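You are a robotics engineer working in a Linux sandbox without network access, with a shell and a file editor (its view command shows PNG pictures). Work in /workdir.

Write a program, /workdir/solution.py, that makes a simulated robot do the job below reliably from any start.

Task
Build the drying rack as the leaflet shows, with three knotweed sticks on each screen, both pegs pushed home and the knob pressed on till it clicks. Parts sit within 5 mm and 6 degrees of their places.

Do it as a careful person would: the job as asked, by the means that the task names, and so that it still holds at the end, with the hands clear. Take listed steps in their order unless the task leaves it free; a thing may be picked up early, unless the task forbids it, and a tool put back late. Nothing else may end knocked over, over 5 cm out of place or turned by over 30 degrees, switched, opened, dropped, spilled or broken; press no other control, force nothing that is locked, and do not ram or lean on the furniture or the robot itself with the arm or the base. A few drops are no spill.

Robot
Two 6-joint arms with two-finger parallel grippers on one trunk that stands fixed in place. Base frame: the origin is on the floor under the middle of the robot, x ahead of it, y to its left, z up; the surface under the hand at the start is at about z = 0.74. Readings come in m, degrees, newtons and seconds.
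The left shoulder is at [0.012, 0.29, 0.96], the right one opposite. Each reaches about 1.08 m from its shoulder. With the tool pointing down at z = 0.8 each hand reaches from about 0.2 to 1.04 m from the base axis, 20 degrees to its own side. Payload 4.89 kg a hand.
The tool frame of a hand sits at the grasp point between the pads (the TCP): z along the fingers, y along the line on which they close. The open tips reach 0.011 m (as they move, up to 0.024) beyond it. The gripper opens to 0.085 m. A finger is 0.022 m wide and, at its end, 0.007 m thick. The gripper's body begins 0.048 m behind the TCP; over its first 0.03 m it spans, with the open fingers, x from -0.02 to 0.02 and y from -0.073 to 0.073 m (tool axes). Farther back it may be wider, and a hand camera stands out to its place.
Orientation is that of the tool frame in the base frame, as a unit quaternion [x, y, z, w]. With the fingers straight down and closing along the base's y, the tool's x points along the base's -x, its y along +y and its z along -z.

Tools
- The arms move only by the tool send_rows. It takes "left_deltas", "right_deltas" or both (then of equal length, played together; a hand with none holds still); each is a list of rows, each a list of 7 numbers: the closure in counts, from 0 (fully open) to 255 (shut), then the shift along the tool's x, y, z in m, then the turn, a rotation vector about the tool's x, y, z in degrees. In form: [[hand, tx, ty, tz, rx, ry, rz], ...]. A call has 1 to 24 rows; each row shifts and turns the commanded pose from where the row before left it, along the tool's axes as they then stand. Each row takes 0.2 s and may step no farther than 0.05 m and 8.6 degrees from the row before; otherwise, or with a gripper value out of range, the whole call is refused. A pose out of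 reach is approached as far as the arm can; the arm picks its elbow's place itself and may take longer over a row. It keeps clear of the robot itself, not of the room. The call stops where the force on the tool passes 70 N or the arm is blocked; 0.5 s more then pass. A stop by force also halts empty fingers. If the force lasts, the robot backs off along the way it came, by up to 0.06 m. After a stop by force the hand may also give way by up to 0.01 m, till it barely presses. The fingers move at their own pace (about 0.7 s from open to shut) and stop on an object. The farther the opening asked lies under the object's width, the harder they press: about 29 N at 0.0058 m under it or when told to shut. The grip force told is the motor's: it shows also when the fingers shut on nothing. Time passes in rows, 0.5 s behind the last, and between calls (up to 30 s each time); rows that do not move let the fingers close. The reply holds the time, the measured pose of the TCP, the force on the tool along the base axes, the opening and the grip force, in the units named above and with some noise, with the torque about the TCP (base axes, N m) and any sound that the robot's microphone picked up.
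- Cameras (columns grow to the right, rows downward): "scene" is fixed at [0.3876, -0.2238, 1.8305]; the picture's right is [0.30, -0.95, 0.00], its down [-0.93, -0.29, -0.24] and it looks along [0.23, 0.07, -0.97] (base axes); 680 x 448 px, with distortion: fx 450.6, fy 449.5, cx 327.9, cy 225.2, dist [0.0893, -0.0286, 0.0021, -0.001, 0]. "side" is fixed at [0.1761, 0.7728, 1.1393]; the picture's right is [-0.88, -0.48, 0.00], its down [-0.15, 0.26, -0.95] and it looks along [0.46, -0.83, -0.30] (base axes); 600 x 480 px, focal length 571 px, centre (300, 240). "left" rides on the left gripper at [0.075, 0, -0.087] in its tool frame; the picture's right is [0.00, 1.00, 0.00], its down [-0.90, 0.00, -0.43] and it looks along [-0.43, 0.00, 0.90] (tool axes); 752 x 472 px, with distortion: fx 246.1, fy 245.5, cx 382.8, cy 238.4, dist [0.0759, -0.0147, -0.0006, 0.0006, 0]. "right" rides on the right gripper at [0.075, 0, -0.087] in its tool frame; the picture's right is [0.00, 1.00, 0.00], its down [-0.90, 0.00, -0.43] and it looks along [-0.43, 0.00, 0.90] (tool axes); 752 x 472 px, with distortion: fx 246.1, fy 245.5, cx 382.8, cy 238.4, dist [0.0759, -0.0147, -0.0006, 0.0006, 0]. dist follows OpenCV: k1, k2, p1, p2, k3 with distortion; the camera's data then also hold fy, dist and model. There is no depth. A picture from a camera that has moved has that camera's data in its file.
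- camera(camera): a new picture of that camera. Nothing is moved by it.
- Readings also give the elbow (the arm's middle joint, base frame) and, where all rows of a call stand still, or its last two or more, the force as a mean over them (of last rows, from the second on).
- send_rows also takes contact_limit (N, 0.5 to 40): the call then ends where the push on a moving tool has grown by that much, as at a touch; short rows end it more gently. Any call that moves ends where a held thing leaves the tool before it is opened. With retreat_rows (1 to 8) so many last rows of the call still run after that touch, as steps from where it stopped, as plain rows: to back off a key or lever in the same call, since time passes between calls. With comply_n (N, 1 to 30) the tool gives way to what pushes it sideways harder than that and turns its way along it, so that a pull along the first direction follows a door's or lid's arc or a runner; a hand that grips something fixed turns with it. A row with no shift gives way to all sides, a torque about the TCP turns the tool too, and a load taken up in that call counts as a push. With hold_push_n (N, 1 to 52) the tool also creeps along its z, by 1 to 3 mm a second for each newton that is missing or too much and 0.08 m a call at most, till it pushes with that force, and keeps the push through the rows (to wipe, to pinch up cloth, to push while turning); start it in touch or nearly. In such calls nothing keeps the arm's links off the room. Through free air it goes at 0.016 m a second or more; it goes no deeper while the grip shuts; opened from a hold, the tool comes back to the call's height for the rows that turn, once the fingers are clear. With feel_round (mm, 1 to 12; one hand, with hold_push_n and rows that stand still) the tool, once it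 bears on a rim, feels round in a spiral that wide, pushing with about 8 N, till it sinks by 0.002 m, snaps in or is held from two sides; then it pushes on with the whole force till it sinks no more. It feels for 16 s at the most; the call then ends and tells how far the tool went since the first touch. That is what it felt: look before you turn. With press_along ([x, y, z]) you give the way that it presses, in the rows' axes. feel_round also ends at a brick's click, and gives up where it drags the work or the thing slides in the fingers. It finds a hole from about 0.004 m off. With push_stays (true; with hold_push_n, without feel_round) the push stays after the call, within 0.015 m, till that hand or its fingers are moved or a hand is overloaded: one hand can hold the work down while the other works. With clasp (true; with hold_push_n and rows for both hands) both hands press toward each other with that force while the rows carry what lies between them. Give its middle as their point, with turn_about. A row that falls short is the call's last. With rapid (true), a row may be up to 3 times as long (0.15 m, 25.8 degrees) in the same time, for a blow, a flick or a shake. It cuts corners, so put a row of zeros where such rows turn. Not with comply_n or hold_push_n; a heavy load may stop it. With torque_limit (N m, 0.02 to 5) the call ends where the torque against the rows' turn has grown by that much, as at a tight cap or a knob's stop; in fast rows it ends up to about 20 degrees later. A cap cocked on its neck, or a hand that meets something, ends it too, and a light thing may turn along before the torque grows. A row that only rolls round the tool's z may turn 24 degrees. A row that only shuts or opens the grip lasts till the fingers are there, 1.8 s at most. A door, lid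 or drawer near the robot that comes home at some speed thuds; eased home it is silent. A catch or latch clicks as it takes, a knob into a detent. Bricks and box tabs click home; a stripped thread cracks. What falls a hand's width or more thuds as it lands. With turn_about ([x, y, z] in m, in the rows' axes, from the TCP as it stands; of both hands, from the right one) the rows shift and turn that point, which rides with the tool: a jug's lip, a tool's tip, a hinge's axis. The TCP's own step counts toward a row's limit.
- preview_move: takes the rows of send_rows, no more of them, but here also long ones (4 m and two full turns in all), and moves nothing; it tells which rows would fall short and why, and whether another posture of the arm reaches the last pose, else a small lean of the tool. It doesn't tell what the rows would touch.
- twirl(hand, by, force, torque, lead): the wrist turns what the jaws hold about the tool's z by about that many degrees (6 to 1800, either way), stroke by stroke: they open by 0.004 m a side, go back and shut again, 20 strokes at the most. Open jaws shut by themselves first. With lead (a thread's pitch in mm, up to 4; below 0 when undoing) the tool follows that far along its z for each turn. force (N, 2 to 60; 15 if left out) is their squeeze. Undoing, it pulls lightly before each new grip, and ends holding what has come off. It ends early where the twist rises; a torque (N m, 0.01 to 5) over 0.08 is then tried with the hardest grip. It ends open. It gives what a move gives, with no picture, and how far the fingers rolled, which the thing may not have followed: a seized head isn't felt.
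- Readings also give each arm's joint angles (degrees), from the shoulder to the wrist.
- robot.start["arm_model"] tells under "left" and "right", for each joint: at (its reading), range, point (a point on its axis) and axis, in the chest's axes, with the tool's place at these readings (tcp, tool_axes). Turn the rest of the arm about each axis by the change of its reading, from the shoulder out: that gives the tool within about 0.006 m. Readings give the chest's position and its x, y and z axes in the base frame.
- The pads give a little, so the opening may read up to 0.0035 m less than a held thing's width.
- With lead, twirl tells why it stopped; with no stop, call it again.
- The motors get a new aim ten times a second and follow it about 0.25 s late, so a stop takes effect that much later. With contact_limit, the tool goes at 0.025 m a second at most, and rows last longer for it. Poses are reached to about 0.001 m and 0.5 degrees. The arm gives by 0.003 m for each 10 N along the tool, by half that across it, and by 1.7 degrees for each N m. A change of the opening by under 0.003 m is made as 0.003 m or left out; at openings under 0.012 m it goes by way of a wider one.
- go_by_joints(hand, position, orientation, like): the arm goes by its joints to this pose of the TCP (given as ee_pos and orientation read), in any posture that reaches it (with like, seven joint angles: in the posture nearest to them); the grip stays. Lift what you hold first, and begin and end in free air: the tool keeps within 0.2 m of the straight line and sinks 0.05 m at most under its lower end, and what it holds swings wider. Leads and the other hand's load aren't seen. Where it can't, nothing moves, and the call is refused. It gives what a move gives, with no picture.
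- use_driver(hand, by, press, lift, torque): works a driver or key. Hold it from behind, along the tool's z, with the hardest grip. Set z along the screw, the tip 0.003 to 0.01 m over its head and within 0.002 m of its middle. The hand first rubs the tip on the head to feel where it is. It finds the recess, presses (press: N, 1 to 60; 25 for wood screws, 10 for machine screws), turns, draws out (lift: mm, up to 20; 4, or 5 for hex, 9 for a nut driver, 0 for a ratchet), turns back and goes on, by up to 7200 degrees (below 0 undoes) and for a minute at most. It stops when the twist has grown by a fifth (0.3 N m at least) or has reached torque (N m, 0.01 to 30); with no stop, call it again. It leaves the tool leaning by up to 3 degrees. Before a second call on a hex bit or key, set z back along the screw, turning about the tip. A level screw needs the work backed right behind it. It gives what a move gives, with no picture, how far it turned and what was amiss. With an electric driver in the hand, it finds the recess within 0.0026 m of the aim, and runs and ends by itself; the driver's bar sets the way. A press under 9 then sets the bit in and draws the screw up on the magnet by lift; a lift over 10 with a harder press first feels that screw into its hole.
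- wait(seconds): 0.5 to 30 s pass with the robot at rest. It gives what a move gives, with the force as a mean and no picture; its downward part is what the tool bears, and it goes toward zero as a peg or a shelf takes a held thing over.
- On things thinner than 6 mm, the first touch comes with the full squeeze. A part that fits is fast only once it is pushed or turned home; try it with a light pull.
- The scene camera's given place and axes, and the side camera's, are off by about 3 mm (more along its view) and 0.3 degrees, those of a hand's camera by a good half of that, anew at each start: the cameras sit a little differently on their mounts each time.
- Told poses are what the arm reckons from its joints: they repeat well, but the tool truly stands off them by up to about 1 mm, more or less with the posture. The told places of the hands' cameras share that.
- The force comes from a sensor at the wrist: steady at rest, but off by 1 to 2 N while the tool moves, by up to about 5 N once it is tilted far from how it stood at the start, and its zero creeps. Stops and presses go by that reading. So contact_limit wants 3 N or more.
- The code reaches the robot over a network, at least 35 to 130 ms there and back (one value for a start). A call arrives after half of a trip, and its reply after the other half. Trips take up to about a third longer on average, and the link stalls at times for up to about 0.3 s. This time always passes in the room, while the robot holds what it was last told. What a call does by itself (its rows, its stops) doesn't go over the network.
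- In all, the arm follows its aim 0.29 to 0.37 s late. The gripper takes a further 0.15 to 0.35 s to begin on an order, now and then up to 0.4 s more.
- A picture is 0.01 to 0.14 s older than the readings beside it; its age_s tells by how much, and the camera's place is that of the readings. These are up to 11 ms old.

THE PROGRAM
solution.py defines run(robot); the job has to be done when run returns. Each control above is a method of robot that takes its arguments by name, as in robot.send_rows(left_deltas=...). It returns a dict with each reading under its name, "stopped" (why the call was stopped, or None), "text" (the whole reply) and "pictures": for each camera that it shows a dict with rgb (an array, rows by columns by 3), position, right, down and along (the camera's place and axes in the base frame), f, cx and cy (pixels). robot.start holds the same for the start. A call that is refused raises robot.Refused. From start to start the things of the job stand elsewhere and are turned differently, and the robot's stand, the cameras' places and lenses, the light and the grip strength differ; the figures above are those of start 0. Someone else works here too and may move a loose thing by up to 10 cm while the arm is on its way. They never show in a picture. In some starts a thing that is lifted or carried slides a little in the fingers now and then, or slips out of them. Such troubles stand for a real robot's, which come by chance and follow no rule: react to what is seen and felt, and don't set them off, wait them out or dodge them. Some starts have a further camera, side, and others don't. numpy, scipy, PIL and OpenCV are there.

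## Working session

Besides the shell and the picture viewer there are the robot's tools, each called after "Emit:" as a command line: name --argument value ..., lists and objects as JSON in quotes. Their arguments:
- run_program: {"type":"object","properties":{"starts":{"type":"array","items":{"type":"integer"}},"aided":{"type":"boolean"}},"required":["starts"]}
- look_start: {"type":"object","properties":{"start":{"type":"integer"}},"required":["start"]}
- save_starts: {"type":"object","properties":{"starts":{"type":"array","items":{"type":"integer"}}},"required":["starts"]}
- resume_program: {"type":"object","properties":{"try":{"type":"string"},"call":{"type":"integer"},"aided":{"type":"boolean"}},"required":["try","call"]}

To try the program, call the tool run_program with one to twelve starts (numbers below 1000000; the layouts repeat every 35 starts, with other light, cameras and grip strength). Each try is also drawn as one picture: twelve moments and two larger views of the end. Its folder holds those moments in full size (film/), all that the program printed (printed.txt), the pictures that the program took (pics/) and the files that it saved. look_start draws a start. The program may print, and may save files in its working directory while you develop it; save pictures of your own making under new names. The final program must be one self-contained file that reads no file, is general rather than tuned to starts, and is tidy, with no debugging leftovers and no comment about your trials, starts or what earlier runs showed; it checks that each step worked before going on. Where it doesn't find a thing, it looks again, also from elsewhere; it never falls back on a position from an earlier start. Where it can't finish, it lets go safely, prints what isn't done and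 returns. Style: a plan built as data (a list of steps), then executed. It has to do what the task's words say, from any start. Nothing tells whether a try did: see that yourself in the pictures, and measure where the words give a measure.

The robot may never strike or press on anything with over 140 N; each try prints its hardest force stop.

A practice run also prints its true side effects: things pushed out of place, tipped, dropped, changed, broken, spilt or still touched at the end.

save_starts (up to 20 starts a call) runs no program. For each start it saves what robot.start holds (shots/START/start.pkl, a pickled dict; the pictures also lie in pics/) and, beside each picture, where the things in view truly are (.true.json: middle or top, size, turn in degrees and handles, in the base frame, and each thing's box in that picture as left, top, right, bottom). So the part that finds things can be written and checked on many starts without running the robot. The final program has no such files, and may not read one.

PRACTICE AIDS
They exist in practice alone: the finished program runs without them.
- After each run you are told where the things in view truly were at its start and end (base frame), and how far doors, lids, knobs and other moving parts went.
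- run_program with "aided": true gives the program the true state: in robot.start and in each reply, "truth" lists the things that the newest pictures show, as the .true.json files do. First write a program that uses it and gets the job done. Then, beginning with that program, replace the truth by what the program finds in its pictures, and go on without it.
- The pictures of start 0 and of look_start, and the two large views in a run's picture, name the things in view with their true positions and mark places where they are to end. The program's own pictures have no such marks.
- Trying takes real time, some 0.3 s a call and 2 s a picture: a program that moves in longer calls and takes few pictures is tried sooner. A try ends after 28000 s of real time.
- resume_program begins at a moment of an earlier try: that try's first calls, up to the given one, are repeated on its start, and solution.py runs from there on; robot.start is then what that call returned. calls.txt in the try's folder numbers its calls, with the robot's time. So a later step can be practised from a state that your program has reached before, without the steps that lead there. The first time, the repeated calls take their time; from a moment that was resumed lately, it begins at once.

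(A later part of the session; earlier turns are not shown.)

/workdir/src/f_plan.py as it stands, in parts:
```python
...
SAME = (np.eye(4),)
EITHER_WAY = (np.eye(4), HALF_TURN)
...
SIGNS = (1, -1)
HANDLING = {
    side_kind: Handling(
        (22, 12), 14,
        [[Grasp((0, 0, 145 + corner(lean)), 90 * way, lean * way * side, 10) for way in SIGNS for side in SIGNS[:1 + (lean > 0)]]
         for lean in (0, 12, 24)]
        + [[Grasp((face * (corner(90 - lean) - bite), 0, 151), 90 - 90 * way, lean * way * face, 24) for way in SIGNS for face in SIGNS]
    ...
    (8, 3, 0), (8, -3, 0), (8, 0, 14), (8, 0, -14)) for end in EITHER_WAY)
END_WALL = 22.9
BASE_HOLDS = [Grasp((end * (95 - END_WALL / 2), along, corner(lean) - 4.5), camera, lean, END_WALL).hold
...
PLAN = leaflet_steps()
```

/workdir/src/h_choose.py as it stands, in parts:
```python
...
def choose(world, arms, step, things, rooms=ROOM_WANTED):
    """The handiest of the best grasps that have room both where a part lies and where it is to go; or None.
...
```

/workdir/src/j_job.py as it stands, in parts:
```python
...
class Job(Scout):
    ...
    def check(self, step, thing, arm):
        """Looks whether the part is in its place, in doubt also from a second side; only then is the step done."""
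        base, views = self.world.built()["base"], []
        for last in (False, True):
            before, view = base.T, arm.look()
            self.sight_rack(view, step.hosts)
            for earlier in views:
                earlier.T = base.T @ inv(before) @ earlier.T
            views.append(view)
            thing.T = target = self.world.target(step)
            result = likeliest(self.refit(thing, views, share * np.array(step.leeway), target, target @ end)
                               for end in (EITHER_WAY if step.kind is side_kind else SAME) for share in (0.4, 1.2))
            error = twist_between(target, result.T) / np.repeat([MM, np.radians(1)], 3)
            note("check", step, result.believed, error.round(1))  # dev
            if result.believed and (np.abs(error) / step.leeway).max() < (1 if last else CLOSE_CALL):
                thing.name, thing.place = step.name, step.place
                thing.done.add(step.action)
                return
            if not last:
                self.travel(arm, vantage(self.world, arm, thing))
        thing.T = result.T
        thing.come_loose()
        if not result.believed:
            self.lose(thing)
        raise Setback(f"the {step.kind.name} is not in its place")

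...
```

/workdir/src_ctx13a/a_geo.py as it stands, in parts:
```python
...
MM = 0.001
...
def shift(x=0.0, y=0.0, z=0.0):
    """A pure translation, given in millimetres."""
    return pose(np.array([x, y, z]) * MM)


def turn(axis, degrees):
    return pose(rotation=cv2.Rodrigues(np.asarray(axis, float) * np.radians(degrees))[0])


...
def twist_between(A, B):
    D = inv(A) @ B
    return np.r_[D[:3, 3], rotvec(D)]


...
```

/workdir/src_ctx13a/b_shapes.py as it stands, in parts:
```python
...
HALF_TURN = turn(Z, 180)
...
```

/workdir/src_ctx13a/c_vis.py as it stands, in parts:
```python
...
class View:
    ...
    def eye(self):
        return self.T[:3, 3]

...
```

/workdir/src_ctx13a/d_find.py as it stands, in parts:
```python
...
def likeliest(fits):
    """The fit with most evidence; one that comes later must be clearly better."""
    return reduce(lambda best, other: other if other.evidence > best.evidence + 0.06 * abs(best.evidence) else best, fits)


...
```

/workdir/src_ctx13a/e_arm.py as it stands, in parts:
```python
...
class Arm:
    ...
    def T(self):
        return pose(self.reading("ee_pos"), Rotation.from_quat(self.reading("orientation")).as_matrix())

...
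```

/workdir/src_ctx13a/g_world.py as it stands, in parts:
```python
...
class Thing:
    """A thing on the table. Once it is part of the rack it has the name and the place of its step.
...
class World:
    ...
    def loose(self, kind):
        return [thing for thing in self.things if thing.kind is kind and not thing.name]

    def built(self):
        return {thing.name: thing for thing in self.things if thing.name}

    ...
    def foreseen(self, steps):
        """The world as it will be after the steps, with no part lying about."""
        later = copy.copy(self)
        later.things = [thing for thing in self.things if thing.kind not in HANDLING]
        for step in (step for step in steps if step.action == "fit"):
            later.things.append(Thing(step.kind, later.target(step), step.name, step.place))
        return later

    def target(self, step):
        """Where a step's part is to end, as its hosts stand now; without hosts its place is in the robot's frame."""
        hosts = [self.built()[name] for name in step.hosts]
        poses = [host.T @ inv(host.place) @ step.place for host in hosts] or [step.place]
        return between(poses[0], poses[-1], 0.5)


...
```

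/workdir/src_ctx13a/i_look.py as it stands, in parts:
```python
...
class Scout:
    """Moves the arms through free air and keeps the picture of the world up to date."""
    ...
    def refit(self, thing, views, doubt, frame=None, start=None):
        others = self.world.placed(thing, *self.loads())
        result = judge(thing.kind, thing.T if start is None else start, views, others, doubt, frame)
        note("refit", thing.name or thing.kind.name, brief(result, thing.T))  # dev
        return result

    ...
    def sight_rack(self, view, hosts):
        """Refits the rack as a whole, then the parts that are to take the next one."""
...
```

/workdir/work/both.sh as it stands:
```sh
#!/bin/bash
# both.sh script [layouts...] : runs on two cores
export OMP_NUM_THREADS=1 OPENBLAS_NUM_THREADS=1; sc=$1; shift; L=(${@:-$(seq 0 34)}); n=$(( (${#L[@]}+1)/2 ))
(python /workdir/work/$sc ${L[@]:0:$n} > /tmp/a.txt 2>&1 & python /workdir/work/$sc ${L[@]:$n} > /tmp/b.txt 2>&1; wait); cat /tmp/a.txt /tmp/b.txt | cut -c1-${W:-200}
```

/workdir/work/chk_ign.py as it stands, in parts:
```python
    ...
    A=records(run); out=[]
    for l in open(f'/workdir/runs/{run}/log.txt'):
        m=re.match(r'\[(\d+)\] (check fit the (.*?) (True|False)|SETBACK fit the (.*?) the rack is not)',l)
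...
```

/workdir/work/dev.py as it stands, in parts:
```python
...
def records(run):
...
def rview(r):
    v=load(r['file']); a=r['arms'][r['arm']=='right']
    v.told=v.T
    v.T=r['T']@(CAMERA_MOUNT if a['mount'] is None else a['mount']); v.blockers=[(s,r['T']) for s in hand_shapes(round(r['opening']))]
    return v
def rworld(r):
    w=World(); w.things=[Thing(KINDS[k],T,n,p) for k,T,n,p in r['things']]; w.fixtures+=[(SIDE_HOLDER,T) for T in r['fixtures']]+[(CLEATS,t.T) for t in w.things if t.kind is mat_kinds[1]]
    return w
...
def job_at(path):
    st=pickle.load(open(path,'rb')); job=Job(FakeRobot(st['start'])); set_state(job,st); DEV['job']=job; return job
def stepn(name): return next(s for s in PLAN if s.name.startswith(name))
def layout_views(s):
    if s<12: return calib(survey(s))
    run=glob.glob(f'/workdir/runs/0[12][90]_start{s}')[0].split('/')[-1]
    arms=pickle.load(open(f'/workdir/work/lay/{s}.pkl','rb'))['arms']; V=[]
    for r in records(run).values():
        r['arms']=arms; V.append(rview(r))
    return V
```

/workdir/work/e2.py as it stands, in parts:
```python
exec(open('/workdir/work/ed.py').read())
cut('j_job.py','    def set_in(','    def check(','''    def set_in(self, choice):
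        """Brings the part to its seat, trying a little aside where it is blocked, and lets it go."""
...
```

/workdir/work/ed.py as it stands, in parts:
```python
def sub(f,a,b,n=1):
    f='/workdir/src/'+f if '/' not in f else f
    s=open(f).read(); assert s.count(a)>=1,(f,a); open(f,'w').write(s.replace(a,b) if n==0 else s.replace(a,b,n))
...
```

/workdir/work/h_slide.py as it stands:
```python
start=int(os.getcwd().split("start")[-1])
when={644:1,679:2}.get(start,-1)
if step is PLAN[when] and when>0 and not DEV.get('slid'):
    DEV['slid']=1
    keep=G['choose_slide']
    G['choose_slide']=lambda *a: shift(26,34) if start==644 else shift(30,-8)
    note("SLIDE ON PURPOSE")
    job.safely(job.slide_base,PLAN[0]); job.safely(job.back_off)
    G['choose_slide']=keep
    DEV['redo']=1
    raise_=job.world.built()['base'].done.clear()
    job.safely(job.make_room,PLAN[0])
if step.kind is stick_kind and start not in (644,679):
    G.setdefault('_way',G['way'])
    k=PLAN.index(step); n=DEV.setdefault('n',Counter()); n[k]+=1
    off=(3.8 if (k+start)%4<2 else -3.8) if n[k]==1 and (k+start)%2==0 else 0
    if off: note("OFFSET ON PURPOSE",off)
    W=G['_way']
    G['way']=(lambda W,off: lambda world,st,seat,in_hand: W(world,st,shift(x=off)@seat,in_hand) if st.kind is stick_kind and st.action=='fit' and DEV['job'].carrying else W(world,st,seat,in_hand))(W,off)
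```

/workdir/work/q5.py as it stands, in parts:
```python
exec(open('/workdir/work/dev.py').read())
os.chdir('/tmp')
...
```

```bash
cd /workdir; grep -n -A22 "SLIDE ON" runs/038_start679/log.txt | cut -c1-190 | grep -v "pic\|preview"; for r in 612 613; do grep "OFFSET\|check fit.*stick\|SETBACK\|relay\|choice" runs/038_start$r/log.txt | cut -c1-150; done
```

```text
189:[88] SLIDE ON PURPOSE
190-[89]   mv r 1  t 139.7 [789.3, 64.9, 990.8] err [0.1, -0.3, -0.4] 0.0 F [0.4, -0.4, 0.0] w 27.5 M [0.05, 0.05, 0.01] 
191-[91]   mv r 10  t 142.5 [813.5, -81.3, 841.6] err [0.1, 0.7, -0.1] 0.33 F [-0.6, -0.4, 0.6] w 27.5 M [0.02, -0.07, 0.03] 
193-[92] rack e0.50 c0.00 n400 at [807.4, 0.7, 772.4] h-86.0 d[-0.4, -0.7, 0.4] r[0.0, -0.1, 0.2]
194-[92] slide [30. -8.  0.]
195-[93]   mv r 1  t 143.4 [813.8, -82.5, 816.5] err [0.6, 0.2, -0.2] 0.26 F [0.2, -0.1, 0.3] w 27.5 M [0.03, 0.02, 0.01] 
196-[94]   mv r 1 {'contact_limit': 6} t 145.1 [812.8, -83.0, 790.9] err [-0.4, -0.3, -0.8] 0.57 F [0.2, -0.1, 0.3] w 27.5 M [0.02, 0.05, 0.02] 
197-[95]   mv r 1  t 146.4 [812.7, -82.9, 791.0] err [-0.4, -0.1, -0.4] 0.38 F [0.6, 0.4, 0.1] w 23.6 M [0.03, 0.2, -0.06] 
198-[96]   mv r 1 {'contact_limit': 12} t 149.2 [843.4, -90.3, 791.8] err [0.2, 0.4, 0.1] 0.43 F [-2.4, -0.7, -0.4] w 23.6 M [0.07, -0.08, 0.35] 
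199-[97]   mv r 1  t 151.3 [843.4, -90.3, 791.8] err [0.1, 0.3, 0.1] 0.22 F [0.1, -0.3, 0.5] w 27.2 M [0.04, -0.01, 0.01] 
200-[98]   mv r 2  t 152.3 [843.2, -90.6, 841.9] err [-0.2, -0.4, 0.1] 0.11 F [0.2, -0.1, -0.5] w 27.2 M [0.0, 0.03, 0.01] 
202-[99] rack e0.51 c0.00 n390 at [837.6, -6.9, 772.3] h-85.2 d[0.5, 0.2, 0.3] r[0.1, -0.1, 0.5]
203-[101]   mv r 24  t 163.3 [844.4, -90.3, 842.1] err [-0.1, -0.1, 0.4] 0.35 F [0.2, 0.0, 0.0] w 27.2 M [-0.01, 0.02, 0.01] 
204-[102]   mv r 3  t 164.6 [844.1, -90.3, 842.2] err [-0.5, -0.1, 0.5] 0.35 F [0.2, -0.3, 0.3] w 27.2 M [0.01, 0.01, 0.02] 
206-[103] rack e0.48 c0.00 n394 at [837.3, -7.4, 771.5] h-85.5 d[-0.2, -0.5, -0.5] r[-0.0, -0.0, -0.4]
207-[103] slide [-20. -15.   0.]
208-[104]   mv r 1  t 174.9 [843.8, -91.4, 817.1] err [-0.0, -0.7, 0.4] 0.34 F [-0.2, 0.2, 0.1] w 27.2 M [-0.03, 0.0, 0.02] 
209-[105]   mv r 1 {'contact_limit': 6} t 176.6 [844.0, -90.6, 791.7] err [0.2, 0.1, -0.0] 0.34 F [-0.1, -0.2, 0.5] w 27.2 M [-0.01, -0.02, 0.02] 
210-[106]   mv r 1  t 177.8 [843.8, -90.4, 791.9] err [-0.1, 0.3, 0.2] 0.44 F [0.1, 0.1, 0.2] w 23.6 M [0.09, -0.31, 0.05] 
211-[107]   mv r 1 {'contact_limit': 12} t 179.5 [823.8, -104.9, 791.7] err [0.3, 0.4, -0.0] 0.42 F [2.4, 1.5, 0.2] w 23.6 M [0.01, 0.14, -0.25] 
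[29] choice right wanted 1.4 rank 0 0 0 spin 1 opening 30 seat 0
[29] relay stick [ 0.602 -0.148]
[49] choice right wanted 1.4 rank 0 -90 0 spin 0 opening 32 seat 0
[69] choice right wanted 1.4 rank 0 90 0 spin 0 opening 32 seat 0
[77] SETBACK fit the second side the side has slipped out of the fingers
[107] choice right wanted 1.4 rank 0 90 0 spin 0 opening 32 seat 0
[126] choice left wanted 1.4 rank 0 90 -30 spin 0 opening 32 seat 0
[148] OFFSET ON PURPOSE 3.8
[148] choice left wanted 1.4 rank 0 0 0 spin 0 opening 30 seat 15
[167] check fit the front stick of the bottom screen True [ 5.   0.1  2.1  0.1 -0.4 -1.2]
[171] check fit the front stick of the bottom screen True [ 3.2  0.7  3.3  0.1 -4.9 -1.1]
[171] SETBACK fit the front stick of the bottom screen the stick is not in its place
[171] choice right wanted -1.0 rank 0 0 0 spin 0 opening 20 seat 0
[190] SETBACK fit the front stick of the bottom screen the fingers met something on their way
[195] relay stick None
[195] SETBACK fit the front stick of the bottom screen no stick can be taken and set in
[232] relay stick None
[232] SETBACK fit the front stick of the bottom screen no stick can be taken and set in
[267] check fit the front stick of the bottom screen True [ 3.7  0.4  3.7 -0.1 -3.2  0.3]
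[274] check fit the front stick of the bottom screen True [ 3.1  1.6  1.9  0.2 -1.9  1.1]
[274] choice right wanted 1.4 rank 0 0 0 spin 2 opening 20 seat 11
[294] check fit the middle stick of the bottom screen True [-0.5  0.2 -0.1 -0.   0.1  0.1]
[294] OFFSET ON PURPOSE -3.8
[294] choice right wanted 1.4 rank 0 0 0 spin 0 opening 30 seat 3
[325] check fit the back stick of the bottom screen True [-1.8  0.8 -0.5  0.   0.4  0.1]
[325] choice left wanted 1.4 rank 0 90 -30 spin 0 opening 32 seat 0
[348] OFFSET ON PURPOSE 3.8
[348] choice left wanted 1.4 rank 0 0 0 spin 3 opening 24 seat 15
[367] check fit the front stick of the middle screen True [ 3.  -1.6  3.6 -0.  -3.1 -2.1]
[370] check fit the front stick of the middle screen True [ 3.  -0.7  2.7 -1.3 -5.  -2.1]
[370] SETBACK fit the front stick of the middle screen the stick is not in its place
[370] choice right wanted 0.3 rank 8 0 0 spin 4 opening 24 seat 6
[397] check fit the front stick of the middle screen True [-1.  -0.2  0.5  0.   0.2 -0.3]
[397] choice right wanted 1.4 rank 0 0 0 spin 1 opening 30 seat 0
[416] check fit the middle stick of the middle screen True [ 0.8 -0.5 -0.2 -0.  -0.2  0. ]
[416] OFFSET ON PURPOSE -3.8
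[416] choice right wanted 1.4 rank 0 0 0 spin 4 opening 24 seat 3
[430] SETBACK fit the back stick of the middle screen the stick has met something
[440] choice right wanted 1.4 rank 0 0 0 spin 0 opening 30 seat 3
[459] check fit the back stick of the middle screen True [-1.   0.7 -0.2  0.   0.3  0.2]
[26] choice right wanted 1.4 rank 0 90 0 spin 0 opening 32 seat 0
[45] choice right wanted 1.4 rank 0 -90 0 spin 0 opening 32 seat 0
[64] choice right wanted 1.4 rank 0 90 -30 spin 0 opening 32 seat 0
[83] choice right wanted 1.4 rank 0 0 0 spin 0 opening 30 seat 14
[103] check fit the front stick of the bottom screen True [ 0.8  0.6 -0.2  0.  -0.2  0.3]
[103] OFFSET ON PURPOSE -3.8
[103] choice right wanted 1.4 rank 0 0 0 spin 2 opening 24 seat 7
[134] check fit the middle stick of the bottom screen True [-1.2  0.4 -0.3  0.1  0.3  0.1]
[134] choice right wanted 1.4 rank 0 0 0 spin 2 opening 24 seat 3
[153] check fit the back stick of the bottom screen True [-0.2 -0.4  0.  -0.   0.  -0. ]
[153] choice right wanted 1.4 rank 0 90 -30 spin 0 opening 32 seat 0
[175] choice right wanted 1.4 rank 0 0 0 spin 2 opening 24 seat 13
[196] check fit the front stick of the middle screen True [-1.2  0.5 -0.4  0.1  0.4 -0. ]
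[196] OFFSET ON PURPOSE -3.8
[196] choice right wanted 1.4 rank 0 0 0 spin 2 opening 20 seat 1
[227] check fit the middle stick of the middle screen True [-1.9  0.6 -0.6  0.   0.5  0.3]
[227] choice right wanted 1.4 rank 0 0 0 spin 2 opening 24 seat 3
[246] check fit the back stick of the middle screen True [-0.5  0.7 -0.1  0.   0.1  0.3]
```

```bash
cd /workdir && cat > work/q7.py <<'E'
exec(open('/workdir/work/dev.py').read())
import re
os.chdir('/tmp')
def note(*a): pass
PERCH=tuple(shift(3.4*e,0,4)@turn(Y,-4.7*e) for e in (1,-1))
for run in sys.argv[1:]:
    R=records(run); prev=None; out=[]
    for l in open(f'/workdir/runs/{run}/log.txt'):
        if 'STEP' in l: prev=None
        m=re.match(r'\[(\d+)\] check fit the (.*stick.*) (True|False) \[(.*)\]',l)
        if not m: continue
        r=R[int(m[1])]; step=stepn(m[2]); w=rworld(r); S=Scout.__new__(Scout); S.world=w; S.arms=[]
        base=w.built()['base']; before=base.T; v=rview(r); S.sight_rack(v,step.hosts); T=w.target(step)
        views=prev or []
        for e in views: e.T=base.T@inv(before)@e.T
        views.append(v); prev=views
        thing=min(w.loose(stick_kind),key=lambda t:np.linalg.norm(t.middle-T[:3,3]))
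        F=[S.refit(thing,views,share*np.array(step.leeway),T,T@e) for e in (np.eye(4),*PERCH) for share in (0.4,1.2)]
        old,new=likeliest(F[:2]),likeliest(F)
        E=lambda r:(twist_between(T,r.T)/np.repeat([MM,np.radians(1)],3))
        a,b=(np.abs(E(x)/step.leeway).max() for x in (old,new))
        if b>0.6 or a>0.6 or len(views)>1: print(run,m[1],len(views),m[2][:26],E(old).round(1),round(old.evidence,1),E(new).round(1),round(new.evidence,1),flush=True)
        out.append(b)
    print(run,len(out),'checks')
E
time work/both.sh q7.py 038_start612 038_start613 038_start644 038_start679 037_start611 035_start500 035_start502 035_start503 035_start504 035_start505 035_start506 035_start507 035_start508 035_start510
cat > work/q8.py <<'E'
exec(open('/workdir/work/dev.py').read())
os.chdir('/tmp')
def note(*a): LOG.append(a)
H=HANDLING[stick_kind]
for s in map(int,sys.argv[1:]):
    job=job_at(f'/workdir/work/lay/{s}.pkl'); w0=job.world; out=[]
    for name in ('front stick of the bottom','middle stick of the bottom','back stick of the bottom','front stick of the middle','front stick of the top'):
      step=stepn(name); out.append(name[0]+name.split()[-1][0])
      for e in (1,-1):
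        w=w0.foreseen(PLAN[:PLAN.index(step)]); t=Thing(stick_kind,w.target(step)@shift(3.4*e,0,4)@turn(Y,-4.7*e)); w.things.append(t); r=''
        for rolls in ((0,8,-8),(0,8,-8,15,-15)):
            HANDLING[stick_kind]=replace(H,spins=tuple(turn(X, roll) @ end for roll in rolls for end in EITHER_WAY)); LOG=[]
            c=choose(w,job.arms,step,[t]); r+={1.4:'A',0.3:'B',-1.0:'C'}[LOG[-1][3]] if c else '-'
        out.append(r)
    print(s,*out,flush=True)
E
time work/both.sh q8.py 17 1 7 14
```

```text
038_start612 167 1 front stick of the bottom  [ 5.   0.1  2.1  0.1 -0.4 -1.2] 25.5 [ 5.   0.1  2.1  0.1 -0.4 -1.2] 25.5
038_start612 171 2 front stick of the bottom  [ 3.2  0.7  3.3  0.1 -4.9 -1.1] 44.4 [ 3.2  0.7  3.3  0.1 -4.9 -1.1] 44.4
038_start612 267 1 front stick of the bottom  [ 3.7  0.4  3.7 -0.1 -3.2  0.3] 24.4 [ 3.7  0.4  3.7 -0.1 -3.2  0.3] 24.4
038_start612 274 2 front stick of the bottom  [ 3.1  1.6  1.9  0.2 -1.9  1.1] 34.6 [ 3.9 -0.1  4.4 -0.1 -3.9 -0.2] 40.5
038_start612 367 1 front stick of the middle  [ 3.  -1.6  3.6 -0.  -3.1 -2.1] 26.8 [ 3.  -1.6  3.6 -0.  -3.1 -2.1] 26.8
038_start612 370 2 front stick of the middle  [ 3.  -0.7  2.7 -1.3 -5.  -2.1] 44.1 [ 3.  -0.7  2.7 -1.3 -5.  -2.1] 44.1
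038_start612 11 checks
038_start613 196 1 front stick of the middle  [-1.2  0.5 -0.4  0.1  0.4 -0. ] 21.6 [-2.6  1.5  4.2 -0.2  4.4 -0.9] 23.5
038_start613 227 1 middle stick of the middle [-1.9  0.6 -0.6  0.   0.5  0.3] 19.8 [-3.6  0.5  4.3 -0.   4.4  0.3] 21.1
038_start613 6 checks
038_start644 6 checks
038_start679 6 checks
037_start611 123 1 middle stick of the bottom [ 0.7  0.7 -0.  -0.  -0.2 -0.3] 21.7 [ 1.8 -0.3  4.7  0.  -4.4 -1.2] 23.0
037_start611 211 1 middle stick of the middle [ 0.6 -0.3 -0.1  0.  -0.2 -0. ] 17.8 [ 2.4 -0.3  4.4  0.  -4.5 -0.1] 19.4
037_start611 229 1 back stick of the middle s [ 0.5 -0.6 -0.  -0.  -0.3  0.2] 24.0 [ 2.  -0.6  4.6  0.1 -4.4  0. ] 25.5
037_start611 6 checks
035_start500 126 1 middle stick of the bottom [-0.9 -0.5 -0.1  0.1  0.2 -0.3] 19.8 [-2.4  0.4  4.4 -0.   4.5 -1. ] 21.1
035_start500 275 1 front stick of the top scr [-0.6  0.4 -0.2  0.1  0.4 -0.3] 28.7 [-3.2  1.4  4.4 -0.2  3.9 -1. ] 31.1
035_start500 9 checks
035_start502 262 1 front stick of the top scr [-1.8  0.   0.4 -0.  -0.8 -0.1] 29.9 [-2.2  0.1  4.7 -0.   4.  -0.2] 34.3
035_start502 304 1 back stick of the top scre [ 2.   0.6  0.2  0.  -1.3 -0.1] 32.7 [ 3.7  0.6  4.1 -0.  -3.8 -0. ] 34.9
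035_start502 9 checks
035_start503 309 1 back stick of the top scre [ 0.7  0.4 -0.4  0.  -0.5 -0.1] 24.7 [ 3.7  0.4  4.3 -0.1 -3.6 -0. ] 27.4
035_start503 9 checks
035_start504 9 checks
035_start505 9 checks
035_start506 236 1 front stick of the middle  [ 1.4 -0.8 -0.3  0.1 -0.4  0. ] 21.2 [ 2.9  0.2  4.2 -0.  -4.5  0.8] 22.5
035_start506 9 checks
035_start507 367 1 back stick of the top scre [-0.5  0.  -0.3 -0.   0.6  0.5] 32.7 [-3.1 -0.   4.5  0.   3.8  0.4] 35.1
035_start507 9 checks
035_start508 199 1 middle stick of the middle [-0.8 -0.4 -0.2 -0.   0.2 -0. ] 16.7 [-2.1 -0.4  4.5  0.   4.4  0. ] 17.8
035_start508 275 1 front stick of the top scr [-0.4 -0.4 -0.2  0.1  0.6 -0.3] 30.8 [-2.6  0.6  4.4 -0.1  3.5 -1. ] 34.4
035_start508 9 checks
035_start510 186 1 front stick of the bottom  [-0.4  0.5 -0.1 -0.   0.1 -0.1] 22.5 [-1.8  0.5  4.5 -0.1  4.4 -0.2] 24.2
035_start510 348 1 front stick of the top scr [ 0.3  0.9 -0.5  0.1 -0.7  0.2] 26.2 [ 2.9  1.9  4.2 -0.2 -4.2  1. ] 31.2
035_start510 385 1 back stick of the top scre [ 0.   0.6 -0.3  0.  -0.8  0.1] 25.2 [ 2.7  0.6  4.6 -0.1 -4.1  0.2] 28.8
035_start510 9 checks
17 fb CC CC mb -C -C bb AA AA fm BA BA ft BA BA
1 fb CC CC mb -C -C bb AA AA fm BA BA ft BA BA
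7 fb CC CC mb -C -C bb AA AA fm BA BA ft BA BA
14 fb CC CC mb -C -C bb AA AA fm BB BB ft BB BB
real	0m30.425s
user	0m54.111s
sys	0m0.243s

real	2m4.183s
user	3m50.471s
sys	0m0.086s
```

```bash
cd /workdir && python - <<'E'
exec(open('/workdir/work/ed.py').read())
sub('f_plan.py','''END_WALL = 22.9''','''STICK_ON_RIM = tuple(shift(3.4 * end, 0, 4) @ turn(Y, -4.7 * end) for end in SIGNS)
END_WALL = 22.9''')
sub('j_job.py','''            result = likeliest(self.refit(thing, views, share * np.array(step.leeway), target, target @ end)
                               for end in (EITHER_WAY if step.kind is side_kind else SAME) for share in (0.4, 1.2))
''','''            mishaps = (HALF_TURN,) if step.kind is side_kind else STICK_ON_RIM if step.kind is stick_kind and last else ()
            result = likeliest(self.refit(thing, views, share * np.array(step.leeway), target, target @ offset)
                               for offset in SAME + mishaps for share in (0.4, 1.2))
''')
E
rm -rf src_ctx13b; cp -r src src_ctx13b; python work/build.py && cat work/dev.json
```

```text
built 2555 lines dev
{}
```

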